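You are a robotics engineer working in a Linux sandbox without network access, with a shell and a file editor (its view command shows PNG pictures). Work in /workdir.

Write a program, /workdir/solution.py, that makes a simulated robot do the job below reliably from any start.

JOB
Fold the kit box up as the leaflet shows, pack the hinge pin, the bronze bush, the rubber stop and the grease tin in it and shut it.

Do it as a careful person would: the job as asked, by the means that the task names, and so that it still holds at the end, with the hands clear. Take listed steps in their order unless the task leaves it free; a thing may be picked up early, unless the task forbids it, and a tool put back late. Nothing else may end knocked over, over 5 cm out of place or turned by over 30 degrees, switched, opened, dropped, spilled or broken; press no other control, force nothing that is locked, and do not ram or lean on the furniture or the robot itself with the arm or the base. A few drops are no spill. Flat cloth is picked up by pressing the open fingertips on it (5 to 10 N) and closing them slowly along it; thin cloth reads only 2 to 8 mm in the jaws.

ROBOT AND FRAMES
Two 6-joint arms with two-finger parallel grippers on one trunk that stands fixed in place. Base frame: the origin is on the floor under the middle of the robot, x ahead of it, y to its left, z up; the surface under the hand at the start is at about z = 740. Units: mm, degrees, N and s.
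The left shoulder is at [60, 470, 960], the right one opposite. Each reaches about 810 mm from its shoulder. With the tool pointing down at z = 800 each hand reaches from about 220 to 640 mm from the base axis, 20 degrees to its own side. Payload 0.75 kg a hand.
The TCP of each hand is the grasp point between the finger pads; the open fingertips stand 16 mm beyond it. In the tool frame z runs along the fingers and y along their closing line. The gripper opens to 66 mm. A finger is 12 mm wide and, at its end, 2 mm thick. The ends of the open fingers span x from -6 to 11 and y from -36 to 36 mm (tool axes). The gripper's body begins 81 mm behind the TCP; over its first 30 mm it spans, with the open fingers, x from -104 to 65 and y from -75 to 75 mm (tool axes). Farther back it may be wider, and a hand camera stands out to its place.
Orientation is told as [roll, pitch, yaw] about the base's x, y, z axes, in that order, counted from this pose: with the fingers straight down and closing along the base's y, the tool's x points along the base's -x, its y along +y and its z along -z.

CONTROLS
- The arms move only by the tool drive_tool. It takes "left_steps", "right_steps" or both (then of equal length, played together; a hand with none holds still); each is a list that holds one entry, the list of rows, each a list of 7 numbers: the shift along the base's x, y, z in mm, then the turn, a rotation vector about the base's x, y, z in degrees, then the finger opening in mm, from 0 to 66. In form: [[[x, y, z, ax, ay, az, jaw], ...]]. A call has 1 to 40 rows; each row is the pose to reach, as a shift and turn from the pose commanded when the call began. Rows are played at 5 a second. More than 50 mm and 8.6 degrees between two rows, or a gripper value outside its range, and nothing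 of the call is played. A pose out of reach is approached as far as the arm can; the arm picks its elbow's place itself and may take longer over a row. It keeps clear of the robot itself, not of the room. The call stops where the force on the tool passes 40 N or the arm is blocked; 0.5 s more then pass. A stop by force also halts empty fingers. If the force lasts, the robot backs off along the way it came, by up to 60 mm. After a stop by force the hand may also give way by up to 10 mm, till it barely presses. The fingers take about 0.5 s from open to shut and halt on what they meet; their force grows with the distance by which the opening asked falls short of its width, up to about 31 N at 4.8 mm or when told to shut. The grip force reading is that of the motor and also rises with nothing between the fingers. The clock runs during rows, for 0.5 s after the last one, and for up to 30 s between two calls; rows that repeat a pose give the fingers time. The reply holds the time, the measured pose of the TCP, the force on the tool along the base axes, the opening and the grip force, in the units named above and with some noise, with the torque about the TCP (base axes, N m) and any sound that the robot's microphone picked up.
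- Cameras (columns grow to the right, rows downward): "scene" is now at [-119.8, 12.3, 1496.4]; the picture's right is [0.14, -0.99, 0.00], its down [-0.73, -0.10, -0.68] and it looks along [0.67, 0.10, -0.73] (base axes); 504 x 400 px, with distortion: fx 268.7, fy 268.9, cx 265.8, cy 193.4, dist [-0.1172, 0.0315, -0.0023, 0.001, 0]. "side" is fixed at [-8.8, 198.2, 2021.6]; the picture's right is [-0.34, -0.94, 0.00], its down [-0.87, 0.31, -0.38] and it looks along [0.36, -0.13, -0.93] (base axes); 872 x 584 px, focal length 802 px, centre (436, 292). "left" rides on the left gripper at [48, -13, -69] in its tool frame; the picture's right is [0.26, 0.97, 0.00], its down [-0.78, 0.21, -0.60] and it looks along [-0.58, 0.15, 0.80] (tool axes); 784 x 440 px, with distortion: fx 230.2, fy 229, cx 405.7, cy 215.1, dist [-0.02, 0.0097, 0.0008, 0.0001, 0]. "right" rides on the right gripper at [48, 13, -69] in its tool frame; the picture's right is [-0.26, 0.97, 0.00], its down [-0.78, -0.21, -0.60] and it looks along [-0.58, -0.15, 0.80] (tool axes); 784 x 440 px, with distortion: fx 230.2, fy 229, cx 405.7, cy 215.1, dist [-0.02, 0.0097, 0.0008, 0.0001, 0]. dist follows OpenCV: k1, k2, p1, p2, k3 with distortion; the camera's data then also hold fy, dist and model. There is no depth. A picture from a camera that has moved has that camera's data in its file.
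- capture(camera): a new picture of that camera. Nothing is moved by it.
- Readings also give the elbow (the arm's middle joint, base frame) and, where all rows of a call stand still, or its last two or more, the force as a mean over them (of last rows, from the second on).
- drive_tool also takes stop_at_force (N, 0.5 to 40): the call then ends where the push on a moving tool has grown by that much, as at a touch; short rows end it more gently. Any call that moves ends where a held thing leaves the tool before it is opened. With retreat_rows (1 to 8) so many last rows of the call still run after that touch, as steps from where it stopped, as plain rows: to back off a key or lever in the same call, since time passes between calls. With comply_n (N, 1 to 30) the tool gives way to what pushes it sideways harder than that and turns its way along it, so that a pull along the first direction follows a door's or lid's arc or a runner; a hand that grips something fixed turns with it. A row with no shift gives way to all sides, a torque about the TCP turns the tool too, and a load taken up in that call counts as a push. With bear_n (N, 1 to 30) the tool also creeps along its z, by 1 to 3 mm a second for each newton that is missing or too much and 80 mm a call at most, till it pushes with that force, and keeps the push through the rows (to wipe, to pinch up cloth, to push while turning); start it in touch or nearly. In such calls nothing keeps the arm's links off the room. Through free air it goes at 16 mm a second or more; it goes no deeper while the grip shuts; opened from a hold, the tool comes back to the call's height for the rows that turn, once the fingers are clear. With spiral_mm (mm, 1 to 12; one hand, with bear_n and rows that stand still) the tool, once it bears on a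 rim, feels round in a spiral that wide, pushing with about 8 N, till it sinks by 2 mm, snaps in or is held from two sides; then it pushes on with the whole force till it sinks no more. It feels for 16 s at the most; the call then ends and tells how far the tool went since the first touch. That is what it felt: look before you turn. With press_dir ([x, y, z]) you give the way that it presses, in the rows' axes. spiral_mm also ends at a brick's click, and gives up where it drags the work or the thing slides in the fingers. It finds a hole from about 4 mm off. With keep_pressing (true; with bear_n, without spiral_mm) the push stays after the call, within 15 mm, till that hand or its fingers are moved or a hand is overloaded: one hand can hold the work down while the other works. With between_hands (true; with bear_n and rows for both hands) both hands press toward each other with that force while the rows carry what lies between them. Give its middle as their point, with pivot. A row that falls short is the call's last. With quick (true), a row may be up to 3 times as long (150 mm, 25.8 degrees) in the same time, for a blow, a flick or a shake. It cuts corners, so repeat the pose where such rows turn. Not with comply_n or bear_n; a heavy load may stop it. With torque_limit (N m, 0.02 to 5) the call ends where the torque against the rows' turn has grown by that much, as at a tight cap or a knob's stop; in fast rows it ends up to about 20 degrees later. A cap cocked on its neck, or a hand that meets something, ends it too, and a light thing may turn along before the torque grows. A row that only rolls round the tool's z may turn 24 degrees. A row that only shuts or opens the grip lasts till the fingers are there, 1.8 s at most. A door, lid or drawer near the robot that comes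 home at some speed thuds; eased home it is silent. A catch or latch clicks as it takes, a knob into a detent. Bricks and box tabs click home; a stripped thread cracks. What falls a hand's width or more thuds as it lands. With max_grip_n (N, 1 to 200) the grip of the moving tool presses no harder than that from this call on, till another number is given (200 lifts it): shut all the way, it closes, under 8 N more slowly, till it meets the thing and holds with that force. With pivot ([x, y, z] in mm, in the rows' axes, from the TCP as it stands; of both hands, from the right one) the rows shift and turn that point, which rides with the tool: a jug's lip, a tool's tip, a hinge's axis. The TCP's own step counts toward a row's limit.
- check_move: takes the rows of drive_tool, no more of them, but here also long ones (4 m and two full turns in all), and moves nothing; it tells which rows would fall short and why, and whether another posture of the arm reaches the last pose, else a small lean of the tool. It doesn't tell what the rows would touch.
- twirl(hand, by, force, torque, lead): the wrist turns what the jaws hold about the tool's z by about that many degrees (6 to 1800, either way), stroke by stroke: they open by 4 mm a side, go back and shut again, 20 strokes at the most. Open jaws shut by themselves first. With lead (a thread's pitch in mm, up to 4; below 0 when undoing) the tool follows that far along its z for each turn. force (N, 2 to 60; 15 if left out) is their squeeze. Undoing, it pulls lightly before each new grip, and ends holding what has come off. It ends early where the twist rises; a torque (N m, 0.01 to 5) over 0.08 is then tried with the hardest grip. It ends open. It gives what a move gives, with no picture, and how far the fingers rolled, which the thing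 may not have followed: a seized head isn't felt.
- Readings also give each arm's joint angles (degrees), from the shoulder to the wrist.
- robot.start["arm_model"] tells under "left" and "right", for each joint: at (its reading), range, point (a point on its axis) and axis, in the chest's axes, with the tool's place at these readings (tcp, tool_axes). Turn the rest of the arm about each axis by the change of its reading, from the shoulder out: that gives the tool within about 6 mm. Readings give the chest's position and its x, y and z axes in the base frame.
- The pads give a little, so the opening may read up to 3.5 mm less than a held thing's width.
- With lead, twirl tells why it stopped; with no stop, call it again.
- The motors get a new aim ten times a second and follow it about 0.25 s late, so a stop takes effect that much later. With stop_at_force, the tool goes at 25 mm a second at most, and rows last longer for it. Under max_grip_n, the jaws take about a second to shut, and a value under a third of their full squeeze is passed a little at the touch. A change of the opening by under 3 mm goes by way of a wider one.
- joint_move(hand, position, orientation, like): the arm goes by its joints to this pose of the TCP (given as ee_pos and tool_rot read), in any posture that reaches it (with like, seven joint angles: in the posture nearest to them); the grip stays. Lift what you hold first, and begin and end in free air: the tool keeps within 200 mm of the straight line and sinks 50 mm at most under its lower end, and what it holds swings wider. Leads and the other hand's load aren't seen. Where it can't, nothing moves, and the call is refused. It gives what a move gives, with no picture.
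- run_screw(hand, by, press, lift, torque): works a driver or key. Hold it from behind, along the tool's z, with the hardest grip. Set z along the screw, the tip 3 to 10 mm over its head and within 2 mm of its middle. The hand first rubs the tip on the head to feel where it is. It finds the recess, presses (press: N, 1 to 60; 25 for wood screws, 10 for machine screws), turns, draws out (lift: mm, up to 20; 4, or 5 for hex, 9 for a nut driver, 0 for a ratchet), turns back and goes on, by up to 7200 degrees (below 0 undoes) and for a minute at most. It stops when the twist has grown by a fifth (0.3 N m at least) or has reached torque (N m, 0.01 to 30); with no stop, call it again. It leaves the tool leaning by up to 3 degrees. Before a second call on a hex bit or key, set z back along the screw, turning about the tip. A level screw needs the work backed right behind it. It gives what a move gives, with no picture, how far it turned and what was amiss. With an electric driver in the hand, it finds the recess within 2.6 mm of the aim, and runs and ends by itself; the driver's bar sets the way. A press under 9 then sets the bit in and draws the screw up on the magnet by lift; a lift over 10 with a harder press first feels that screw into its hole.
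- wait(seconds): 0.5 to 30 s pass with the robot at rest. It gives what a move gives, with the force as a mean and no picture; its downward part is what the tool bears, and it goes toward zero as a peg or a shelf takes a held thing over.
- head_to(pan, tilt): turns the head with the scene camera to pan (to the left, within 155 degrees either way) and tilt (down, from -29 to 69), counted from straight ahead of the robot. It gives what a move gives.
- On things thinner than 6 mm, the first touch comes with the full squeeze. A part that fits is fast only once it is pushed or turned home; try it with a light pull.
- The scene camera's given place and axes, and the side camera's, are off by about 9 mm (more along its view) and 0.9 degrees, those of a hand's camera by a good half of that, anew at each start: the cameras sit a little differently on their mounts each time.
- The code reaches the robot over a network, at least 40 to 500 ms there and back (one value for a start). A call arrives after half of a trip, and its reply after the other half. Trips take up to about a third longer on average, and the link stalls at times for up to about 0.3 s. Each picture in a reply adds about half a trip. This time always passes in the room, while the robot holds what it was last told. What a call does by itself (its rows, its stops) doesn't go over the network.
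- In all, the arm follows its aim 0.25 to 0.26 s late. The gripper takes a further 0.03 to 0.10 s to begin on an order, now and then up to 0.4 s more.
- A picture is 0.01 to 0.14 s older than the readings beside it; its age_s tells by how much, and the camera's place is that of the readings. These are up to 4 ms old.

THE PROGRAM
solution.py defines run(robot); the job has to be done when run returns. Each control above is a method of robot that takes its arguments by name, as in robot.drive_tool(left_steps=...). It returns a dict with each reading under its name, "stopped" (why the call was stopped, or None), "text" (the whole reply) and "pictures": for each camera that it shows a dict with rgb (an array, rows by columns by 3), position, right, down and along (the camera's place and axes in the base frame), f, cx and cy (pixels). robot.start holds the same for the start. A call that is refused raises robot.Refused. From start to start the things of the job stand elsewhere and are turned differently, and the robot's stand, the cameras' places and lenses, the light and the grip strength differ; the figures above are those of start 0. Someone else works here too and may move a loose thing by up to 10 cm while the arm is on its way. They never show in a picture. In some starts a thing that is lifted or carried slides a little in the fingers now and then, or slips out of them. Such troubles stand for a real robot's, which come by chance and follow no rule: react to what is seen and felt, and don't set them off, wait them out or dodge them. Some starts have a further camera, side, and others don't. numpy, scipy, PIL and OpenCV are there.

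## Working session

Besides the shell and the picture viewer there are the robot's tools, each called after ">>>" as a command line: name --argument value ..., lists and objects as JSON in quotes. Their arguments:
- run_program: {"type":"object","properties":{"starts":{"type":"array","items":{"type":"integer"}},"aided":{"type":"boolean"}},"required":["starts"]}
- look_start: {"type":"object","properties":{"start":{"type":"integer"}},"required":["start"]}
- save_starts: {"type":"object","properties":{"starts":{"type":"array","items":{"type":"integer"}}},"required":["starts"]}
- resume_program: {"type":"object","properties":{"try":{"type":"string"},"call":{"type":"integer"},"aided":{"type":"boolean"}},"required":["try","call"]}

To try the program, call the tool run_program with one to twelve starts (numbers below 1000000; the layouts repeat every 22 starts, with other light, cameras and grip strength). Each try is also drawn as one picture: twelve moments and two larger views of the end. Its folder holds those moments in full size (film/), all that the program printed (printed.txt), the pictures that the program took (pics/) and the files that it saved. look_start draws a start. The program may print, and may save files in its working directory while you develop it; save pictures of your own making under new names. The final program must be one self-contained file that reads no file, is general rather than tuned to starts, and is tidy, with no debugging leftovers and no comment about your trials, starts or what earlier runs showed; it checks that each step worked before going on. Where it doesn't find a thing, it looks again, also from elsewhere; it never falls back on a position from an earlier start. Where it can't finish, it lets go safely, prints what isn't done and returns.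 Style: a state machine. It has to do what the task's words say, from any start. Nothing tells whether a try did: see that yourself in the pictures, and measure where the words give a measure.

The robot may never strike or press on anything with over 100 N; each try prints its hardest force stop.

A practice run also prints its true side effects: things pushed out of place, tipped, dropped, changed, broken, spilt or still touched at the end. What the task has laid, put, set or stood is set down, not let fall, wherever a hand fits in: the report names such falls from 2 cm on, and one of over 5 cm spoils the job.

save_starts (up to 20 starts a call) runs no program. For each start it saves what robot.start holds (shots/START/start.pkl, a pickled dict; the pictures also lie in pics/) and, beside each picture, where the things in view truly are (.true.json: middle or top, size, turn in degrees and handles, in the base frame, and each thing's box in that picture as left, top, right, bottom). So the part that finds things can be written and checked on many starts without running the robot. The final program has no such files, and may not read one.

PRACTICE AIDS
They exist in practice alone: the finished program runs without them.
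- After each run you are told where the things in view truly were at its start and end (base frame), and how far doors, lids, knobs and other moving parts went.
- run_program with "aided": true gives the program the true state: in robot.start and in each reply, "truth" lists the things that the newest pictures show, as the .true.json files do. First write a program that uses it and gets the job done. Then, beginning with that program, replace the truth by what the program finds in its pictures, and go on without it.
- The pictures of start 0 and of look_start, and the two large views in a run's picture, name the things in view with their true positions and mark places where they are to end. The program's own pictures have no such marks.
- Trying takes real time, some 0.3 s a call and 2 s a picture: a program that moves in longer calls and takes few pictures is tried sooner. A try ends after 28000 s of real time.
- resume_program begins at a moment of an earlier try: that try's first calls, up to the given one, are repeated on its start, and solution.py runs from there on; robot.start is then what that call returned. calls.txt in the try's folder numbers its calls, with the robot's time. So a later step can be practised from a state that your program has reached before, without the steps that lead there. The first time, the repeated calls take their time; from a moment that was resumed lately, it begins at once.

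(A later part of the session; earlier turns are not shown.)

```bash
cd /workdir; cat src/30_sight.py src/35_moves.py
```

```text
# ---------------------------------------------------------------- seeing

FINGER_OUTLINE = (((14.6, 11.45, -10), (9.3, 0.4, 16)), ((9.3, 0, 16), (-1, 0, 16)), ((-1, 0, 16), (-13.05, 3.1, -20)))


class View:
    """A picture with its camera, whose place can be corrected."""

    def __init__(self, picture):
        self.picture = picture
        self.eye = np.array(picture["position"], float)
        axes = np.stack([picture[k] for k in ("right", "down", "along")], 1)
        self.axes = Rotation.from_matrix(axes).as_matrix()
        self.doubt = vec(15, 15, 15, 3, 3, 3)
        self.rgb = cv2.GaussianBlur(np.asarray(picture["rgb"], np.float32), (0, 0), 0.7)
        self.light = self.rgb.mean(2)
        self.tan = self.rgb[..., 0] - self.rgb[..., 2]
        self.hue = self.tan / (self.light + 10)

    def nudge(self, by):
        self.eye, self.axes = self.eye + by[:3], turn(by[3:]) @ self.axes

    def project(self, points):
        c = self.picture
        local = (points - self.eye) @ self.axes
        depth = np.maximum(local[..., 2], 0.35 * np.hypot(local[..., 0], local[..., 1]) + 1e-6)
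        x, y = local[..., 0] / depth, local[..., 1] / depth
        k1, k2, p1, p2, k3 = c.get("dist", np.zeros(5))
        r = x * x + y * y
        bulge = 1 + r * (k1 + r * (k2 + r * k3))
        x, y = x * bulge + 2 * p1 * x * y + p2 * (r + 2 * x * x), y * bulge + p1 * (r + 2 * y * y) + 2 * p2 * x * y
        return np.stack([c["cx"] + c["f"] * x, c["cy"] + c.get("fy", c["f"]) * y], -1)

    def shows(self, pixels, border=3):
        return ((pixels > border) & (pixels < vec(*self.light.shape[::-1]) - 1 - border)).all(-1)

    def across(self, points, along, outward):
        """Pixels of edge points and the unit normals of the edges in the picture."""
        pixels = self.project(points)
        tangent = self.project(points + 0.1 * along) - pixels
        normals = unit(tangent[:, ::-1] * vec(1, -1) + 1e-12)
        sense = ((self.project(points + 0.1 * outward) - pixels) * normals).sum(1)
        return pixels, normals * np.where(sense < 0, -1, 1)[:, None]

    def slopes(self, points, normals):
        """Pixels across each edge per mm that its point moves, and per unit that the camera is nudged."""
        pixels = self.project(points)
        per_mm = np.stack([((self.project(points + 0.1 * e) - pixels) * normals).sum(1) * 10 for e in np.eye(3)], 1)
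        return per_mm, -np.hstack([per_mm, np.cross(points - self.eye, per_mm) * RAD])

    def from_above(self, xs, ys, height):
        """The picture laid on a level plane, rows along x; also which cells it shows."""
        grid = np.stack(np.broadcast_arrays(xs[:, None], ys[None, :], height), -1)
        pixels = self.project(grid).astype(np.float32)
        return cv2.remap(self.rgb, pixels[..., 0], pixels[..., 1], cv2.INTER_LINEAR), self.shows(pixels, 1)


def peaks(response, offsets, weight=1.0):
    """Sub-pixel offset and height of the best peak in each row."""
    inner = response[:, 1:-1]
    tops = (inner >= response[:, :-2]) & (inner >= response[:, 2:])
    score = (response * weight)[:, 1:-1] * tops
    best, rows = score.argmax(1) + 1, np.arange(len(response))
    a, b, c = response[rows, best - 1], response[rows, best], response[rows, best + 1]
    shift = np.clip(0.5 * (a - c) / (a - 2 * b + c - 1e-9), -1, 1)
    return offsets[best] + shift * (offsets[1] - offsets[0]), score.max(1)


def fit_flat(view, card, reaches=(20, 10, 5, 3, 3)):
    """Moves the camera until the flat card's outline fits. Gives the fit's information matrix or None."""
    points, outward, _ = card.edges()
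    beside = np.isfinite(card.hits(view.eye, points + 6 * outward)).any(0)
    points, outward = points[~beside], outward[~beside]
    points[:, 2] += np.where(((view.eye - points) * outward).sum(1) > 0, -HALF, HALF)
    along = np.cross(UP, outward)
    pixels, normals = view.across(points, along, outward)
    shown = view.shows(pixels)
    if shown.sum() < 40:
        return None
    lit = cv2.erode(view.light, np.ones((5, 5))) > 0.22 * np.percentile(view.light, 85)
    hue, axes, total = np.where(lit, cv2.blur(view.hue, (3, 3)), np.nan), view.axes, np.zeros(6)
    span = np.arange(-2, 2.01, 1 / view.doubt[3]) * view.doubt[3]

    def contrast(tilt):
        view.axes = turn(tilt) @ axes
        moved = view.project(points[shown])
        return np.nansum(np.clip(sample(hue, moved - 6 * normals[shown]) - sample(hue, moved + 6 * normals[shown]), -0.5, 0.5))

    total[3:] = max((axes @ vec(a, b, 0) for a in span for b in span), key=contrast)
    view.axes = turn(total[3:]) @ axes
    for reach in reaches:
        pixels, normals = view.across(points, along, outward)
        offsets = np.arange(-reach - 3, reach + 3.1, 0.5)
        line = pixels[:, None] + normals[:, None] * offsets[:, None]
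        tan, light, tint = (sample(image, line) for image in (view.tan, view.light, view.hue))
        plain = (tint[:, :-12] - tint[:, 12:] > 0.25) & (light[:, 12:] > 0.25 * light[:, :-12])
        found, strength = peaks(tan[:, 5:-7] - tan[:, 7:-5], offsets[6:-6], plain)
        good = view.shows(pixels) & (strength > 4)
        if good.sum() < 40:
            return None
        slope, step, scale = view.slopes(points[good], normals[good])[1], np.zeros(6), reach
        for _ in range(6):
            weight = 1 / (1 + ((found[good] - slope @ step) / scale) ** 2)
            information = slope.T @ (slope * weight[:, None])
            step = np.linalg.solve(information + np.diag(view.doubt ** -2),
                                   slope.T @ (weight * found[good]) - total / view.doubt ** 2)
            scale = max(0.6, reach / 8, scale / 2)
        view.nudge(step)
        total += step
    close = np.abs(found[good] - slope @ step) < 0.8
    return information if close.sum() > max(40, 0.7 * good.sum()) else None


def flat_mask(card, xs, ys):
    mask = np.zeros((len(xs), len(ys)), np.float32)
    for name, (matrix, shift) in card.frames().items():
        corners = (PANELS[name].corners @ matrix.T + shift)[:, 1::-1]
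        cv2.fillConvexPoly(mask, np.round((corners - (ys[0], xs[0])) / (xs[1] - xs[0]) * 16).astype(np.int32), 1, shift=4)
    return mask


def find_flat(view):
    """The flat card that best explains the tan patch on the table, and how well it does."""
    xs, ys, around = np.arange(-150, 1000, 5.0), np.arange(-750, 750, 5.0), np.arange(-340, 341, 5.0)
    rgb, shown = view.from_above(xs, ys, TABLE + 3)
    tan = (rgb[..., 0] - rgb[..., 2]) * shown
    middle = tan[(xs > 250) & (xs < 650)][:, np.abs(ys) < 450]
    low, high = np.percentile(middle, (30, 90))
    tan = np.clip((tan - low) / (high - low + 1e-6), 0, 1).astype(np.float32)
    best = (-np.inf, None)
    for hand in (1, -1):
        for yaw in range(-88, 90, 4):
            inside = flat_mask(Card(0, 0, yaw, hand), around, around)
            ring = cv2.dilate(inside, np.ones((9, 9))) - inside
            score = cv2.matchTemplate(tan, inside / inside.sum() - ring / ring.sum(), cv2.TM_CCORR)
            row, column = np.unravel_index(score.argmax(), score.shape)
            if score.max() > best[0]:
                best = (score.max(), Card(xs[row] + 340, ys[column] + 340, yaw, hand))
    return best[1], best[0]


def fit_mount(arm, pictures):
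    """Shift and turn of the hand camera on its mount, from the open fingers in its pictures; with information."""
    view = View(dict(pictures[0], rgb=np.mean([p["rgb"] for p in pictures], 0)))
    view.eye, view.axes = arm.mount
    points, along = [], []
    for s in (1, -1):
        for ends in FINGER_OUTLINE:
            a, b = (np.array(ends) + vec(0, 33, 0)) * vec(1, s, 1)
            points += [a + (b - a) * part for part in np.linspace(0.15, 0.85, 9)]
            along += [unit(b - a) * s] * 9
    points, along = np.array(points), np.array(along)
    outward = np.cross(unit(points - view.eye), along)
    normals = view.across(points, along, outward)[1]
    shifts = np.stack(np.meshgrid(*[np.arange(-18, 18.1, 1.2)] * 3), -1).reshape(-1, 1, 3)
    pixels, shade = view.project(points - shifts), np.log(np.clip(view.light, 10, 80))
    total = np.r_[shifts[(sample(shade, pixels + 4 * normals) - sample(shade, pixels - 4 * normals)).sum(1).argmax(), 0], 0, 0, 0]
    view.nudge(total)
    prior = vec(4, 4, 5, 0.3, 0.3, 0.3) ** -2
    for reach in (8, 5, 3, 3):
        pixels, normals = view.across(points, along, outward)
        offsets = np.arange(-reach - 1, reach + 1.1, 0.5)
        light = sample(view.light, pixels[:, None] + normals[:, None] * offsets[:, None])
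        found = peaks(light[:, 4:] - light[:, :-4], offsets[2:-2])[0]
        slope, step = view.slopes(points, normals)[1], np.zeros(6)
        for scale in (reach, 2, 1):
            weight = 1 / (1 + ((found - slope @ step) / scale) ** 2)
            information = slope.T @ (slope * weight[:, None]) + np.diag(prior)
            step = np.linalg.solve(information, slope.T @ (weight * found) - prior * total)
        view.nudge(step)
        total += step
    return total, information


def hand_view(arm, picture):
    """The view of a hand camera, placed as well as the arm's errors are known."""
    view = View(picture)
    axes = view.axes @ Rotation.from_matrix(arm.mount[1]).as_matrix().T
    view.joints = arm.solve(Pose(view.eye + axes @ (TIP - arm.mount[0]), axes, 0))
    tcp, true_axes = arm.chain(arm.true_joints(view.joints))[2:]
    view.eye = tcp + true_axes @ (arm.mount[0] + arm.mount_error[:3])
    view.axes = true_axes @ turn(arm.mount_error[3:]) @ axes.T @ view.axes
    return view


ERROR_DOUBT = vec(1, 1, 1, 2, 2, 2, 0.01, 0.2, 0.2, 0.25, 0.25, 0.25, 0.01, 0.1, 0.15, 0.5, 0.5, 0.5)


def calibrate(arms, pictures, card):
    """Finds both arms' errors and the card's place from hand pictures of the flat card.

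    Gives the number of pictures that fitted for each arm."""
    size = 24 * len(arms) + 3
    fixed, pull, rows, counts = np.zeros((size, size)), np.zeros(size), [], []
    fixed[-3:, -3:] = np.diag(vec(20, 20, 3) ** -2)
    for index, arm in enumerate(arms):
        joints, mount = slice(24 * index, 24 * index + 18), slice(24 * index + 18, 24 * index + 24)
        fixed[joints, joints] = np.diag(ERROR_DOUBT ** -2)
        pull[joints] = -arm.errors / ERROR_DOUBT ** 2
        arm.mount_error, fixed[mount, mount] = fit_mount(arm, pictures[arm])
        counts.append(0)
        for picture in pictures[arm]:
            view = hand_view(arm, picture)
            eye, axes = view.eye, view.axes
            information = fit_flat(view, card)
            if information is None:
                continue
            points, spins, _, tool = arm.chain(arm.true_joints(view.joints))
            slope = np.zeros((6, size))
            slope[:, joints] = np.vstack([np.cross(spins, eye - points).T * RAD, spins.T]) @ arm.error_basis(view.joints)
            slope[:, mount] = np.kron(np.eye(2), tool)
            slope[0, -3] = slope[1, -2] = -1
            slope[:, -1] = -np.r_[np.cross(UP, eye - card.at(0, 0, 0)) * RAD, UP]
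            spread = np.linalg.inv(information + 1e-4 * np.eye(6)) + np.diag(vec(0.7, 0.7, 0.5, 0.15, 0.15, 0.15) ** 2)
            rows.append((slope, np.r_[view.eye - eye, rotvec(view.axes @ axes.T)], np.linalg.inv(spread)))
            counts[-1] += 1
    trust = np.ones(len(rows))
    for _ in range(5):
        found = np.linalg.solve(fixed + sum(t * a.T @ w @ a for t, (a, _, w) in zip(trust, rows)),
                                pull + sum(t * a.T @ w @ b for t, (a, b, w) in zip(trust, rows)))
        trust = [1 / (1 + (a @ found - b) @ w @ (a @ found - b) / 20) for a, b, w in rows]
    for a, b, w in rows: note("cal", (a @ found - b).round(1), round((a @ found - b) @ w @ (a @ found - b), 1))  # DEV
    for index, arm in enumerate(arms):
        arm.errors = arm.errors + found[24 * index:24 * index + 18]
        arm.mount_error = arm.mount_error + found[24 * index + 18:24 * index + 24]
    card.state[:3] += found[-3:]
    return counts


# ---------------------------------------------------------------- folding moves

CREASE_TORQUE = 1.0
U, V = vec(1, 0, 0), vec(0, 1, 0)


def ray(degrees):
    return vec(cos(degrees), sin(degrees))


class Stance:
    """Poses of a hand whose fingers close across a crease, told by distance from the crease and height.

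    `camera` is the hand camera's side in card coordinates; the fingers point `lean` degrees away from it."""

    def __init__(self, card, panel, along, camera, lean):
        self.card, self.panel, self.camera, self.lean = card, PANELS[panel], camera, lean
        self.origin, self.outward = self.panel.crease + along * np.abs(self.panel.axis), self.panel.way

    def pose(self, out, height, roll=0, jaw=66, finger=0, along=0, push=(0, 0)):
        """`finger` is 1 to place the outer fingertip, -1 the inner one. A roll above 0 lowers the outer finger."""
        outward, camera = self.card.axes @ self.outward, self.card.axes @ self.camera
        down = -UP * cos(roll) - outward * sin(roll)
        tip = self.card.at(*self.origin) + out * outward + (max(height, 1) + 5 * abs(sin(self.lean))) * UP + along * camera
        return Pose(tip - finger * jaw / 2 * (outward * cos(roll) - UP * sin(roll)),
                    tool_axes(down * cos(self.lean) - camera * sin(self.lean), camera), jaw, push[0] * outward + push[1] * UP)

    def place(self, pose, finger=0):
        """Distance from the crease, height and way along the crease of a fingertip."""
        outward, closing = self.card.axes @ self.outward, pose.axes[:, 1]
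        tip = pose.tip + finger * np.sign(closing @ outward) * closing * pose.jaw / 2 - self.card.at(*self.origin)
        return vec(tip @ outward, tip[2] - 5 * abs(sin(self.lean)), tip @ self.card.axes @ self.camera)


def pressing(card, u, v, heading, tilt, spin):
    """Shut fingers on the card, the hand leaning toward `heading` (0: away from the robot, 90: toward the lid)."""
    frame = turn(UP * heading) @ turn([0, tilt, 0]) @ turn(UP * spin)
    return Pose(card.at(u, v, 4 + 5 * sin(tilt) * abs(cos(spin))), tool_axes(card.axes @ -frame[:, 2], card.axes @ frame[:, 0]), 0)


def fold_path(stance, angles, roll):
    """The outer finger carries the panel's free edge round its crease."""
    panel, poses = stance.panel, []
    for angle in angles:
        bite = np.interp(angle, (25, 80, 110), (12, 15, 11))
        tip = vec(0, HALF) + panel.depth * ray(angle) + HALF * ray(angle - 90) - bite * ray(max(angle, 85 - roll))
        force = CREASE_TORQUE * panel.width * min(1, (angle - 20) / 90) / (panel.depth - bite)
        poses.append(stance.pose(*tip, roll, 66, 1, push=force * ray(angle + 90)))
    return poses


def ear_path(stance, last=155):
    """The outer fingertip sweeps an ear round its crease, low down, so that the side wall hardly gives way."""
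    poses = [stance.pose(42, 16, 3, 66, 1, 36)]
    for angle in (-15, 5, 25, 45, 70, 95, 120, 140, last, last):
        out, along = vec(1, 0) + 44 * ray(90 + angle) + (2 + 5 * sin(angle)) * ray(angle)
        pose = stance.pose(out, 16, np.interp(angle, (30, 120), (3, -14)), np.interp(angle, (0, 45, 95, 140), (62, 36, 26, 0)), 1, along)
        poses.append(pose.pushing(-1.2 * stance.card.axes @ (stance.outward * cos(angle) + stance.camera * sin(angle))))
    return poses


def lid_pose(stance, back, lid, lever, roll):
    """The shut fingers under the lid, `lever` from its crease, or as far under its end as their backs allow."""
    slope = back + lid
    end = vec(0, HALF) + 49 * ray(back) + 143 * ray(slope) + 2 * ray(slope - 90)
    return stance.pose(*(end - (143 - lever) * ray(max(slope, 113 - roll))), roll, 0, push=1.5 * ray(slope + 90))


def lift_path(stance, flap):
    """The shut fingers get under the flap's edge, carry it up and go on along the lid till the back wall stands."""
    poses = [stance.pose(192 + 40 * cos(flap) + ahead, 3, 40, 0) for ahead in (12, -3)]
    for back, lid, roll in ((2, 2, 42), (7, 6, 55), (14, 10, 70), (25, 10, 75)):
        edge = vec(0, HALF) + 49 * ray(back) + 143 * ray(back + lid) + 40 * ray(back + lid + flap + 3)
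        poses.append(stance.pose(*(edge - 22 * ray(max(back + lid + flap, 113 - roll))), roll, 0, push=(-1, 1)))
    return poses + [lid_pose(stance, back, 9, lever, 75) for back, lever in ((30, 140), (38, 110), (50, 90), (65, 85), (78, 85), (90, 85))]


def shut_path(stance, angles):
    """The outer finger keeps the back wall up while the hand rolls, so that the inner one folds the lid down."""
    poses = []
    for angle in angles:
        start = vec(0, HALF) + 49 * ray(90) + 2 * ray(angle) - (2, 36)
        along = start @ ray(90 + angle)
        span = start + (np.sqrt(along ** 2 - start @ start + 66 ** 2) - along) * ray(90 + angle)
        poses.append(stance.pose(2, 36, np.arctan2(span[1], -span[0]) / RAD, 66, 1, push=(0, -3 * sin(angle))))
    return poses


def roll_pose(stance, front, rim, inner, lever, roll, wall=None, push=(0, 0)):
    """The inner finger on the inner wall, `lever` from its crease; the outer one behind a front wall at `wall` degrees."""
    slope = front + rim + inner
    edge = vec(0, HALF) + 49 * ray(front) + 7 * ray(front + rim) + 45.5 * ray(slope) + HALF * ray(slope - 90)
    tip = edge - (45.5 - lever) * ray(max(slope, 113 - roll))
    jaw = 0 if wall is None else (HALF - (tip - (0, HALF)) @ ray(wall - 90)) / (ray(-roll) @ ray(wall - 90))
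    return stance.pose(*tip, roll, jaw, -1, push=push)


def raise_path(stance):
    """The shut fingers get under the inner wall's edge and carry the front wall up."""
    return [stance.pose(112, 2.5, 35, 0), stance.pose(99, 3, 35, 0)] + [
        roll_pose(stance, front, 15, inner, 32, 35, None, (-1.2, lift)) for front, inner, lift in (
            (0, 13, 2), (3, 37, 2), (18, 49, 1), (42, 49, 0), (62, 45, 0), (77, 40, -1), (88, 36, -1))]


def brake_path(stance):
    """The fingers clamp the inner wall and the rim flat and turn them, so that only the rim's crease can fold."""
    return [stance.pose(*(vec(0, HALF) + 46 * ray(front)), roll, 0, push=(0, -down)) for front, roll, down in (
        (48, 35, 0), (45, 20, 5), (38, 10, 8), (30, 0, 8), (22, -10, 8), (15, -20, 8), (12, -28, 8))]


def roll_path(stance):
    """The outer finger stands the front wall up; the inner one rolls the inner wall over and drags it down."""
    return [stance.pose(*(vec(0, HALF) + 36 * ray(front) + 2 * ray(front - 90)), 35, 66, 1, push=(-inward, 0))
            for front, inward in ((15, 0), (40, 1), (65, 2), (88, 3))] + [
        stance.pose(2, height, roll, jaw, 1, push=(-2, -down)) for height, roll, jaw, down in (
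            (36, 35, 38, 2), (33, 25, 36, 5), (29, 15, 33, 6), (21, 7, 32, 4), (15, 0, 27, 2))]
```

```bash
cd /workdir; cat src/40_job.py exp/e9.py exp/dev.py build.sh nt.sh
```

```text
# ---------------------------------------------------------------- the job

def leaning(arm, heading, tilt, spin=0.0):
    """Tool axes leaning `tilt` from upright toward `heading` (0: to the other arm, 90: away from the robot)."""
    s = arm.side
    return turn(UP * s * (heading - 90)) @ turn([0, -tilt, 0]) @ DOWNWARD @ turn(UP * s * spin)


class Job:
    def __init__(self, robot):
        self.robot, self.body = robot, Body(robot)
        self.card = None

    def picture(self, camera):
        picture = self.robot.capture(camera=camera)["pictures"][camera]
        SPY.log.append(dict(camera=camera, picture=picture, n=SPY.n, true=dict(SPY.fresh), angles=SPY.angles(self.card.hand if self.card else 1), state=None if self.card is None else self.card.state.copy(), hand=self.card and self.card.hand, arms={a.name: (a.joints, a.opening, a.errors, a.mount_error, a.mount) for a in self.body.arms}))  # DEV
        return picture

    def swing(self, goals):
        return self.body.play({arm: swung(arm, arm.goal, pose) + [pose] for arm, pose in goals.items()})

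    def parked(self, arm):
        return Pose(vec(300, 330 * arm.side, 960), leaning(arm, 45, 0), 66)

    def survey(self):
        body = self.body
        for arm in body.arms:
            body.go(arm, self.parked(arm))
        self.robot.head_to(pan=0, tilt=52)
        scene = View(self.picture("scene"))
        self.card, score = find_flat(scene)
        middle = self.card.at(0, 64, 0)
        pictures = {arm: [] for arm in body.arms}
        for arm in body.arms:
            for ahead, aside, height, *lean in ((-60, 170, 150, 35, 0, 0), (50, 170, 120, -10, 20, 0), (0, 200, 80, 0, 30, 0),
                                                (-30, 60, 110, 10, 30, -80), (-120, 100, 110, 60, 15, 0), (10, 90, 130, 40, 20, 70)):
                pose = Pose(middle + vec(ahead, aside * arm.side, height), leaning(arm, *lean), 66)
                for _ in range(15):
                    if arm.room(pose) < 5:
                        pose = pose.shifted(15 * unit((arm.shoulder - pose.tip) * vec(1, 1, 0)))
                self.swing({arm: pose})
                arm.learn_lag(0.25)
                pictures[arm].append(self.picture(arm.name))
            self.swing({arm: self.parked(arm)})
        for _ in range(2):
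            counts = calibrate(body.arms, pictures, self.card)
        note(counts, self.card.state[:3], [(a.errors, a.mount_error, a.lag) for a in body.arms], SPY.tell())  # DEV
        for arm in body.arms:
            arm.goal = arm.pose.with_jaw(66)
        self.lid_arm, self.front_arm = body.arms[::self.card.hand]

    def other(self, arm):
        return self.body.left if arm is self.body.right else self.body.right

    def own_side(self, arm):
        """The way to the arm's end of the card, in card coordinates."""
        return V if arm is self.lid_arm else -V

    def standoff(self, arm, pose):
        back = self.card.axes @ self.own_side(arm) * 50
        return pose.pushing().shifted(back + UP * max(0, TABLE + 100 - pose.tip[2]))

    def come_near(self, goals):
        """Brings hands over the poses where they are to work and looks at the card from there."""
        self.swing({arm: self.standoff(arm, pose) for arm, pose in goals.items()})
        for arm in goals:
            arm.learn_lag(0.3)
        self.look(goals)

    def descend(self, arm, pose, gap=0):
        """Comes down on a pose from above and stops `gap` over it."""
        pose = pose.pushing().shifted(UP * gap)
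        self.body.move(arm, [pose.shifted(UP * max(0, TABLE + 75 - pose.tip[2])), pose])
        self.body.settle(arm)

    def withdraw(self, *arms):
        tracks = {}
        for arm in arms:
            free = arm.pose.with_jaw(arm.goal.jaw)
            above = free.shifted(UP * max(20, TABLE + 75 - free.tip[2]))
            tracks[arm] = straight(arm.goal, [free, above, self.standoff(arm, above)], 20)
        self.body.play(tracks)
        for arm in arms:
            self.body.go(arm, arm.goal)

    def holding(self, arm, u, v, tilt=35):
        side = self.own_side(arm)[1]
        return pressing(self.card, u, v, 90 * side, tilt, 90 * side)

    def steadying(self, arm, u, v, path, angles=()):
        """A pose that presses on the card near (u, v), clear of its raised panels and of the other hand's path."""
        side, card = self.own_side(arm)[1], self.card.folded(angles)
        if v > 76:
            card = card.folded({"back": 0, "lid": 0})
        worker = cKDTree(np.vstack([points for pose in path for points in hand_points(pose)]))
        best = (-np.inf, None)
        for du, dv, heading, tilt in product((-20, 0, 20), (-25, 0, 25), (70, 90, 110), (20, 28, 35, 42)):
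            pose = pressing(card, u + du, v + dv, heading * side, tilt, 90 * side)
            points = np.vstack(hand_points(pose))
            raised = [gap for name, gap in gaps_to_card(points[points[:, 2] > TABLE + 20], card).items()]
            clear = min(worker.query(points, distance_upper_bound=40)[0].min() - 10, *raised, 3 * arm.room(pose), 14)
            score = clear - np.hypot(du, dv) / 10 - abs(heading - 90) / 30 - tilt / 30
            best = max(best, (score, pose), key=lambda entry: entry[0])
        return best[1]

    def hold(self, arm, pose, force=18, against=(0, 0, 0)):
        self.descend(arm, pose, 6)
        self.body.move(arm, [pose.pushing(-3 * UP), pose.pushing(-force * UP + against)], step=4, rest=0)

    def drag(self, place):
        """Slides the card over the table with a fingertip of each hand."""
        spots = {self.front_arm: -30, self.lid_arm: 170}
        self.come_near({arm: self.holding(arm, 0, v, 25) for arm, v in spots.items()})
        for arm, v in spots.items():
            self.hold(arm, self.holding(arm, 0, v, 25), 7)
        start = self.card.state[:3].copy()
        count = int(np.abs((place - start) * vec(1, 1, 3)).max() / 7) + 2
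        tracks = {arm: [arm.goal] for arm in spots}
        for part in np.arange(1, count + 1) / count:
            self.card.state[:3] = start + part * (place - start)
            for arm, v in spots.items():
                pose = self.holding(arm, 0, v, 25)
                tracks[arm].append(pose.pushing(2 * unit(pose.tip - tracks[arm][-1].tip) - 7 * UP))
        self.body.play(tracks)
        self.withdraw(*spots)

    def stance(self, arm, panel, along, camera, path, least=0):
        """The stance with the least lean from which the arm reaches all of `path(stance)`."""
        for lean in np.arange(least, 43, 2.0):
            stance = Stance(self.card, panel, along, camera, lean)
            if min(arm.room(pose) for pose in path(stance)) > 3:
                return stance
        raise Trouble(f"the {panel} is out of reach")

    def loosen(self, arm, panel, along, camera, level=3.0):
        """Pinches a flat panel's edge against a finger that presses beyond its crease, and rolls the hand to lift it.

        Tells whether the edge stayed in the fingers to the end."""
        body, start = self.body, PANELS[panel].depth - 62
        stance = self.stance(arm, panel, along, camera, lambda s: [s.pose(start, -15, level, 66, -1)])

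        def pinch(inner, roll, span):
            return stance.pose(inner, 3.5, roll, span, -1, push=(0, np.interp(roll, (-36, -15), (-16, -21))))

        self.come_near({arm: pinch(start, level, 66)})
        self.hold(arm, pinch(start, level, 66), 21)
        t = self.brief(arm, stance)  # DEV
        body.play({arm: [arm.goal.with_jaw(53)] * 4}, max_grip_n=11)
        t += self.brief(arm, stance)  # DEV
        inner, span = stance.place(arm.pose, -1)[0], arm.opening
        rolls = np.r_[level - 1, 1, 0, -2:-37:-2.6]
        body.play({arm: [pinch(inner, roll, span - roll ** 2 / 260).with_jaw(38 if roll < 1 else 53) for roll in rolls]})
        t += self.brief(arm, stance)  # DEV
        held = arm.opening > 42
        body.move(arm, [arm.pose.with_jaw(arm.opening + 6)], max_grip_n=200)
        note(panel, stance.lean, t, held, SPY.angles(self.card.hand).get(panel))  # DEV
        self.withdraw(arm)
        return held

    def overfold(self, arm, panel, along, camera, least, angle, spot, dwell):
        """Folds a loosened panel far enough over, and for long enough, that it springs back to upright."""
        helper, angles = self.other(arm), np.r_[24:angle - 5:14.5, angle, angle, angle]

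        def poses(stance):
            return [stance.pose(stance.panel.depth + 6, 4, 0, 66, 1)] + fold_path(stance, angles, 0)

        stance = self.stance(arm, panel, along, camera, poses, least)
        self.come_near({helper: self.holding(helper, *spot)})
        path = poses(stance)
        hold = self.steadying(helper, *spot, path, {panel: angle})
        self.hold(helper, hold, against=1.5 * unit((path[6].tip - hold.tip) * vec(1, 1, 0)))
        self.come_near({arm: path[0]})
        path = poses(stance)
        SPY.stance = stance  # DEV
        self.descend(arm, path[0])
        self.body.follow(arm, path[1:], most=20)
        self.body.wait(dwell)
        self.say(f"over {stance.lean}", arm, stance)  # DEV
        self.body.move(arm, fold_path(stance, np.linspace(angle, 0.5 * angle, 6), 0), step=10)
        self.say("rest", arm, stance)  # DEV
        if "side" in panel:
            self.body.move(arm, [stance.pose(-15, 36, 0, 30, -1), stance.pose(8, 36, 0, 20, -1)], step=8)
        self.withdraw(arm)
        if "side" not in panel:
            self.swing({arm: self.parked(arm)})
        self.withdraw(helper)

    def fold_ear(self, arm, side, spot, last=155):
        helper, camera = self.other(arm), self.own_side(arm)
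        stance = self.stance(arm, side + " side", 73 * camera[1], camera, ear_path, 22)
        self.come_near({arm: ear_path(stance)[0], helper: self.holding(helper, *spot)})
        path = ear_path(stance, last)
        self.hold(helper, self.steadying(helper, *spot, path))
        self.descend(arm, path[0])
        SPY.stance = stance  # DEV
        self.body.follow(arm, path[1:])
        self.body.wait(5)
        self.say(f"ear {stance.lean}", arm, stance)  # DEV
        self.body.move(arm, path[:-7:-1], step=10, rest=0)
        self.withdraw(arm)
        self.withdraw(helper)

    def stand_sides(self):
        arm, helper, stance = self.front_arm, self.lid_arm, Stance(self.card, "front", 0, -U, 0)
        self.come_near({arm: raise_path(stance)[0], helper: self.holding(helper, 0, 30)})
        self.hold(helper, self.holding(helper, 0, 30), against=self.card.axes @ V * -3)
        for side in (1, -1):
            self.descend(arm, stance.pose(-25, 32, 35, 0, along=128 * side))
            self.body.follow(arm, [stance.pose(-25, 32, 35, 0, along=way * side) for way in (108, 101, 101)])
            self.body.move(arm, [stance.pose(-25, height, 35, 0, along=120 * side) for height in (32, 75)])

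    def crease_rim(self):
        arm, helper, stance = self.front_arm, self.lid_arm, Stance(self.card, "front", 0, -U, 0)
        self.withdraw(helper); self.hold(helper, self.holding(helper, 0, 50, 35))  # DEV
        self.look([arm])
        SPY.stance = stance  # DEV
        path = brake_path(stance)
        wide = path[0].with_jaw(66)
        self.body.move(arm, [stance.pose(80, 110, 35, 66), stance.pose(55, 105, 35, 66), stance.pose(48, 60, 35, 66), wide])
        self.body.settle(arm)
        self.say("open", arm, stance)  # DEV
        self.body.move(arm, path[:1], rest=4)
        self.say("shut", arm, stance)  # DEV
        self.body.follow(arm, path[1:], only=UP)
        self.body.wait(5)
        self.say("dwelt", arm, stance)  # DEV
        self.body.move(arm, [path[3].pushing(), path[3].pushing().with_jaw(66)], rest=2)
        self.body.move(arm, [stance.pose(45, 100, 10, 66), stance.pose(90, 100, 35, 0)])
        self.say("free", arm, stance)  # DEV

    def roll_front(self):
        arm, helper, stance = self.front_arm, self.lid_arm, Stance(self.card, "front", 0, -U, 0)
        SPY.stance = stance  # DEV
        path = roll_path(stance)
        self.body.move(arm, [stance.pose(80, 90, 10, 66, 1), stance.pose(70, 10, 10, 66, 1), stance.pose(55, 6, 35, 66, 1)])
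        self.body.settle(arm)
        self.body.follow(arm, path[:4])
        self.body.follow(arm, path[4:], only=UP)

    def press_rim(self):
        arm, helper, stance = self.front_arm, self.lid_arm, Stance(self.card, "front", 0, -U, 0)
        for height, roll, jaw, down in ((11, 0, 26, 2), (10, 4, 18, 2), (10, 8, 0, 2), (10, 12, 0, 2), (10, 0, 0, 3), (10, -6, 0, 6), (10, -12, 0, 6)):
            self.body.follow(arm, [stance.pose(2, height, roll, max(jaw, 9), 1, push=(-1, -down)).with_jaw(jaw)])
            self.body.wait(1)
            self.say(f"roll {roll}", arm, stance)  # DEV
        self.body.move(arm, [stance.pose(0, 20, 10, 66), stance.pose(15, 75, 20, 66)], rest=2)
        self.withdraw(arm)
        self.withdraw(helper)

    def wall_grip(self, jaw):
        return Stance(self.card, "front", 0, -U, 0).pose(-3.5, 20, 0, jaw)

    def slide(self, place):
        """Slides the box over the table by its front wall."""
        arm = self.front_arm
        self.come_near({arm: self.wall_grip(36)})
        self.descend(arm, self.wall_grip(36))
        self.body.move(arm, [self.wall_grip(0)], rest=3)
        self.card.state[:3] = place
        self.body.move(arm, [self.wall_grip(0)], step=10)
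        self.body.move(arm, [self.wall_grip(36)], rest=2)
        self.withdraw(arm)

    def raise_back(self):
        arm, helper, stance = self.lid_arm, self.front_arm, Stance(self.card, "back", 0, -U, 0)
        self.come_near({arm: lift_path(stance, 20)[0], helper: self.holding(helper, 0, 12, 26)})
        self.hold(helper, self.holding(helper, 0, 12, 26))
        path = lift_path(stance, self.card["flap"])
        self.descend(arm, path[0])
        SPY.stance = stance  # DEV
        self.body.follow(arm, path[1:] + path[-1:], step=10, most=5)
        self.look([])
        self.body.wait(10)
        self.say("up", arm, stance)  # DEV
        self.body.move(arm, [lid_pose(stance, back, 3, 110, 75) for back in (70, 50, 35)] + [stance.pose(230, 130, 60, 0)])
        self.swing({arm: self.parked(arm)})
        self.withdraw(helper)

    def shut(self):
        arm, helper, stance = self.lid_arm, self.front_arm, Stance(self.card, "back", 0, -U, 0)
        front = Stance(self.card, "front", 0, -U, 0)
        for a in self.body.arms: a.lag[:] = 0; self.body.go(a, a.goal)  # DEV
        self.come_near({helper: self.wall_grip(36)})
        self.hold(helper, self.holding(helper, 0, 0, 30))
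        back = self.card["back"]
        path = [lid_pose(stance, back, 0, 125, np.interp(back, (5, 25), (45, 75)))] + [
            lid_pose(stance, angle, lid, 128, 70) for angle, lid in ((18, 15), (22, 35), (25, 55), (25, 75))]
        start = path[0].shifted(self.card.axes @ V * 45)
        self.swing({arm: start.shifted(UP * 60 + self.card.axes @ V * 20)})
        SPY.stance = stance  # DEV
        self.body.move(arm, [start])
        self.body.settle(arm)
        self.body.follow(arm, path, step=10, most=4)
        self.body.wait(5)
        self.body.move(arm, [path[2], stance.pose(170, 90, 60, 0), stance.pose(110, 8, 42, 0)])
        self.body.settle(arm)
        self.withdraw(helper)
        self.descend(helper, self.wall_grip(36))
        self.body.move(helper, [self.wall_grip(0).pushing(-8 * UP)], rest=3)
        self.look([])

    def shut2(self):
        arm, helper, stance = self.lid_arm, self.front_arm, Stance(self.card, "back", 0, -U, 0)
        front = Stance(self.card, "front", 0, -U, 0)
        SPY.stance = stance  # DEV
        self.body.follow(arm, [stance.pose(70, 4, 42, 0), stance.pose(50, 3, 42, 0)] + [
            stance.pose(*(vec(0, HALF) + 40 * ray(a) + 3 * ray(a - 90)), r, 0, push=5 * ray(a + 90) * min(1, a / 30)) for a, r in ((8, 42), (25, 50), (40, 58), (55, 62), (70, 62))], step=8)
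        self.body.move(helper, [self.wall_grip(36), front.pose(5, 60, 20, 36), front.pose(25, 60, 40, 0), front.pose(3, 25, 40, 0)], step=10)
        self.body.follow(arm, [stance.pose(3, 38, 62, 0, push=(-4, 0))] + shut_path(stance, (45, 55, 62, 68, 74, 80, 85, 90, 92)))
        self.look([])
        self.body.wait(30)
        self.say("held", arm, stance)  # DEV
        self.body.move(arm, [stance.pose(15, 60, 50, 66, 1), stance.pose(70, 90, 60, 66, 1)], step=6)
        self.withdraw(arm)
        self.withdraw(helper)
def plan(j):
    b=j.body
    F=lambda: j.front_arm; L=lambda: j.lid_arm
    def park(a): j.swing({a:j.parked(a)})
    def centre(x,y,yaw=0):
        place=vec(x,y*j.card.hand,yaw*j.card.hand)
        for _ in range(3):
            j.look(b.arms)
            if np.abs((j.card.state[:3]-place)*vec(1,1,3)).max()<12: break
            j.drag(place)
    def crack(arm,name,*a):
        for _ in range(4):
            j.loosen(arm,name,*a); j.look([arm])
            if j.card[name]>(7 if name=='inner' else 12): break
    def ears_more():
        arm=F()
        for s in (-1,1):
            pts=[Pose(j.card.at(s*(91.5-40*sin(a)-4*sin(a-90)),73+40*cos(a)+6*cos(a-90),32),j.wall_grip(0).axes,0) for a in (80,100,125,150,168,168)]
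            pts=[Pose(p.tip,pressing(j.card,0,0,-90-25*s,28,-90).axes,0) for p in pts]
            j.come_near({arm:pts[0]}); j.descend(arm,pts[0]); b.follow(arm,pts[1:],most=3); b.wait(8); note(SPY.tell(1,True)); b.move(arm,pts[::-1],step=10); j.withdraw(arm)
    return dict(
     survey=lambda:(j.survey(),frame_error(j)),
     drag=lambda:centre(410,-65),
     c_fs=lambda:(park(L()),crack(F(),'far side',-60,-V)),
     c_ns=lambda:crack(F(),'near side',-15,-V),
     c_in=lambda:crack(F(),'inner',0,-U),
     drag1=lambda:centre(415,-30),
     c_fw=lambda:(park(F()),crack(L(),'far wing',30,V)),
     c_nw=lambda:crack(L(),'near wing',15,V),
     c_fl=lambda:crack(L(),'flap',0,-U),
     drag2=lambda:centre(415,-30),
     o_ns=lambda:j.overfold(F(),'near side',-15,-V,20,154,(45,35),12),
     o_fs=lambda:j.overfold(F(),'far side',-15,-V,20,154,(-40,35),12),
     e_nb=lambda:j.fold_ear(L(),'near',(10,0)),
     e_fb=lambda:j.fold_ear(L(),'far',(-10,10)),
     e_nf=lambda:j.fold_ear(F(),'near',(0,10)),
     e_ff=lambda:j.fold_ear(F(),'far',(0,10)),
     up=lambda:j.stand_sides(),
     roll=lambda:j.crease_rim(),
     roll2=lambda:j.roll_front(),
     rim=lambda:j.press_rim(),
     back=lambda:(j.fold_ear(L(),'near',(10,10),167),j.fold_ear(L(),'far',(-10,10),167)),
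     drag3=lambda:j.slide(vec(410,-130*j.card.hand,0)),
     o_nw=lambda:j.raise_back(),
     o_nw2=lambda:j.overfold(L(),'near wing',20,V,20,160,(40,150),10),
     o_fw=lambda:j.overfold(L(),'far wing',20,V,20,160,(-30,150),10),
     o_fl=lambda:j.overfold(L(),'flap',0,-U,0,170,(0,135),20),
     drag4=lambda:j.slide(vec(400,-40*j.card.hand,0)),
     shut=lambda:j.shut(),
     shut2=lambda:j.shut2(),
     end=lambda:(j.robot.wait(seconds=10),j.look(b.arms),note(SPY.tell(j.card.hand))))
def run(robot):
    j=Job(Spy(robot)); steps=plan(j)
    try:
        at=restore(j); names=list(steps)
        for n in names[names.index(at) if at else 0:]:
            if n!='survey': mark(j,n)
            if n==UNTIL: break
            SPY.traced=dict(roll=('front',),roll2=('front',),o_nw=('back',),shut=('back',),shut2=('back',)).get(n,())
            steps[n]()
    except Exception: note(traceback.format_exc(limit=-4)[-200:])
    finally: SPY.save()
UNTIL=None


import pickle, time, traceback
np.set_printoptions(suppress=True, linewidth=220, precision=1)
_NOTES = []
def note(*a):
    _NOTES.append(" ".join(f"{x:.1f}" if isinstance(x, float) else str(x) for x in a))
    if globals().get("OFFLINE"): print(_NOTES[-1])
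class Spy:
    def __init__(s, robot):
        s._r = robot; s.start = robot.start; s.Refused = robot.Refused; s.log = []; s.true = {}; s.n = 0; s.calls = []; s.abort = True; s.marks = {}; s.t = 0; s._eat(robot.start)
        global SPY; SPY = s
        if globals().get("RESUME"):
            dummy = dict(position=np.zeros(3), right=vec(1, 0, 0), down=vec(0, 1, 0), along=UP)
            s.start = dict(s.start if "left_ee_pos" in s.start else robot.wait(seconds=0.5), pictures=dict(left=dummy, right=dummy))
    def _eat(s, r):
        s.fresh = {t["name"]: t for t in r.get("truth") or []}; s.true.update(s.fresh)
    def __getattr__(s, k):
        def f(**kw):
            r = getattr(s._r, k)(**kw); s.n += 1; s._eat(r); s.last = r; s.t = r.get('t', s.t)
            if k != "check_move":
                for l in r["text"].split("\n"):
                    if not l.startswith(("t:", "left_", "right_", "chest", "head", "taken", "stops so far", "left joints allow", "right joints allow")): note(f"   !call {s.n}:", l[:200])
                if s.abort and (r['stopped'] and 'left the tool' not in r['text'] or 'out of reach' in r['text']): raise RuntimeError('stop')
            return r
        return f
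    def angles(s, hand=1):
        out = {}
        for n, t in s.fresh.items():
            if "now" in t:
                n = n[8:].replace("left", "near" if hand > 0 else "far").replace("right", "far" if hand > 0 else "near").replace("lid wing", "wing").replace("lid flap", "flap").replace("wall top", "rim").replace(" wall", "")
                out[n] = t["now"]
        return out
    def tell(s, hand=1):
        b = s.fresh.get("kit box", {})
        return f"#{s.n} box {b.get('centre')} {b.get('yaw')} tilt {b.get('tilt')} " + " ".join(f"{k}={v:.0f}" for k, v in sorted(s.angles(hand).items()) if abs(v) > 1.5)
    def save(s):
        pickle.dump(s.log, open("log.pkl", "wb")); pickle.dump(s.calls, open("calls.pkl", "wb")); open("notes.txt", "w").write("\n".join(_NOTES) + "\n")
def vet(arm, poses, other=None):
    return f"room {min(arm.room(p) for p in poses):.0f} q {arm.solve(poses[0]).round()} plinth {min(gap_to_plinth(p) for p in poses):.0f} table {min(hand_points(p)[1][:,2].min()-TABLE for p in poses):.0f}" + (f" hand {min(gap_between(p, other) for p in poses):.0f}" if other else "")
def mark(job, name):
    """Saves the job's state so that a later try can resume here."""
    def plain(o):
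        if isinstance(o, Arm): return ("Arm", o.name)
        if isinstance(o, (Pose, Card)): return (type(o).__name__, dict(o.__dict__))
        if isinstance(o, dict): return ("dict", {k: plain(v) for k, v in o.items()})
        return ("", o)
    state = dict(job={k: plain(v) for k, v in job.__dict__.items() if k not in ("robot", "body")},
                 **{a.name: {k: plain(v) for k, v in a.__dict__.items()} for a in job.body.arms})
    SPY.marks[name] = (SPY.n, pickle.dumps(state)); note(f"== {name} @{SPY.n} t={SPY.t}", SPY.tell(job.card.hand if job.card else 1))
    pickle.dump(SPY.marks, open("marks.pkl", "wb"))
def restore(job, blob=None):
    blob = blob or globals().get("RESUME")
    if not blob: return None
    import base64
    name, SPY.n, state = pickle.loads(base64.b64decode(blob)); state = pickle.loads(state)
    def rich(o):
        kind, v = o
        if kind == "Arm": return getattr(job.body, v)
        if kind == "dict": return {k: rich(x) for k, x in v.items()}
        if kind:
            x = globals()[kind].__new__(globals()[kind]); x.__dict__.update(v); return x
        return v
    for o, key in ((job, "job"), (job.body.left, "left"), (job.body.right, "right")):
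        o.__dict__.update({k: rich(v) for k, v in state[key].items()})
    return name
def _say(j, tag, arm, stance):
    note(f"{tag} {stance.place(arm.pose, -1).round()} j{arm.opening:.0f} m{(arm.miss() @ j.card.axes).round()}", SPY.tell(j.card.hand, True))
Job.say = _say
def _brief(j, arm, st):
    o, i = st.place(arm.pose, 1), st.place(arm.pose, -1)
    return f"|{o[0] - st.panel.depth:+.0f} {i[0]:.0f} dh{o[1] - i[1]:.1f} F{arm.force[2]:.0f} "
Job.brief = _brief
def _trace(s, arm):
    st = s.__dict__.get("stance")
    if st and st.panel.name in s.traced: note(f"  . {st.place(arm.pose, 1).round()} j{arm.opening:.0f} m{(arm.miss() @ st.card.axes).round()} p{(arm.goal.push @ st.card.axes).round()}", s.tell(st.card.hand, True))
Spy.traced = ()
Spy.trace = _trace
def _tell(s, hand=1, changes=False):
    b = s.fresh.get("kit box"); a = s.angles(hand); old = s.__dict__.setdefault("told", {})
    show = {k: v for k, v in a.items() if abs(v - (old.get(k, 0) if changes else 0)) > 1.5}; old.update(show if changes else a)
    short = lambda k: "".join(w[0] for w in k.split()) if " " in k else k
    return f"#{s.n} " + (f"box {b['centre'][0]:.0f},{b['centre'][1]:.0f},{b['yaw']:.0f} " + (f"TILT {b['tilt']} " if b['tilt'] else "") if b else "") + " ".join(f"{short(k)}={v:.0f}" for k, v in sorted(show.items()))
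Spy.tell = _tell
CENTRES = {"floor": (0, 0), "front": (0, -101), "rim": (0, -129), "inner": (0, -156.5), "back": (0, 101), "lid": (0, 197), "flap": (0, 288.5)}
for _n, _s in (("near", -1), ("far", 1)): CENTRES.update({_n + " side": (116.2 * _s, 0), _n + " front ear": (116.3 * _s, -103), _n + " back ear": (116.3 * _s, 101), _n + " wing": (105 * _s, 201)})
def true_card(fresh, guess):
    from scipy.optimize import least_squares
    c = guess.folded(); seen = {}
    for n, t in fresh.items():
        if "now" in t or n == "kit box":
            n = n[8:].replace("left", "near" if c.hand > 0 else "far").replace("right", "far" if c.hand > 0 else "near").replace("lid wing", "wing").replace("lid flap", "flap").replace("wall top", "rim").replace(" wall", "") or "floor"
            if "ear" not in n and "wing" not in n: seen[n] = t["centre"]
            if n != "floor": c[n] = t["now"]
    def res(x):
        c.state[:3] = x; f = c.frames()
        return np.concatenate([(f[n][0] @ vec(*CENTRES[n], 0) + f[n][1] - p)[:2] for n, p in seen.items()] + [(x - guess.state[:3]) * 1e-3])
    res(least_squares(res, guess.state[:3]).x); return c
def _look(j, arms):
    for arm in j.body.arms: j.picture(arm.name)
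    c = true_card(SPY.fresh, j.card); dx, dy, dyaw = j.frame_error
    c.state[:2] = (turn(UP * dyaw) @ vec(*c.state[:2], 0))[:2] + (dx, dy); c.state[2] += dyaw
    j.card.state[:] = c.state
def frame_error(j):
    c = true_card(SPY.true, j.card); dyaw = j.card.state[2] - c.state[2]
    j.frame_error = (*(j.card.state[:2] - (turn(UP * dyaw) @ vec(*c.state[:2], 0))[:2]), dyaw)
if not hasattr(Job, "look"): Job.look = _look
#!/bin/bash
# ./build.sh exp/eN.py [runs/NNN_startS mark] : practice build (optionally to resume at a mark);  lib.py is for offline use
cd /workdir
(cat src/*.py exp/dev.py; echo "OFFLINE=True") > lib.py
[ -n "$1" ] && cat src/*.py exp/dev.py $1 > solution.py
[ -n "$2" ] && python3 - "$2" "$3" <<'P'
import sys,pickle,base64
n,s=pickle.load(open(sys.argv[1]+'/marks.pkl','rb'))[sys.argv[2]]
open('solution.py','a').write(f"\nRESUME={base64.b64encode(pickle.dumps((sys.argv[2],n,s)))!r}\n"); print('resume at call',n)
P
python3 -m py_compile solution.py
#!/bin/bash
cd /workdir; n=$(ls runs | tail -1 | cut -c1-3); for d in runs/${n}_*; do echo == $d; grep -vE "^(cal|left \[|right \[|\[[0-9], [0-9]\])" $d/notes.txt | sed -E "s/ +/ /g; s/\[ /[/g; s/\. / /g; s/\.\]/]/g"; done
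```

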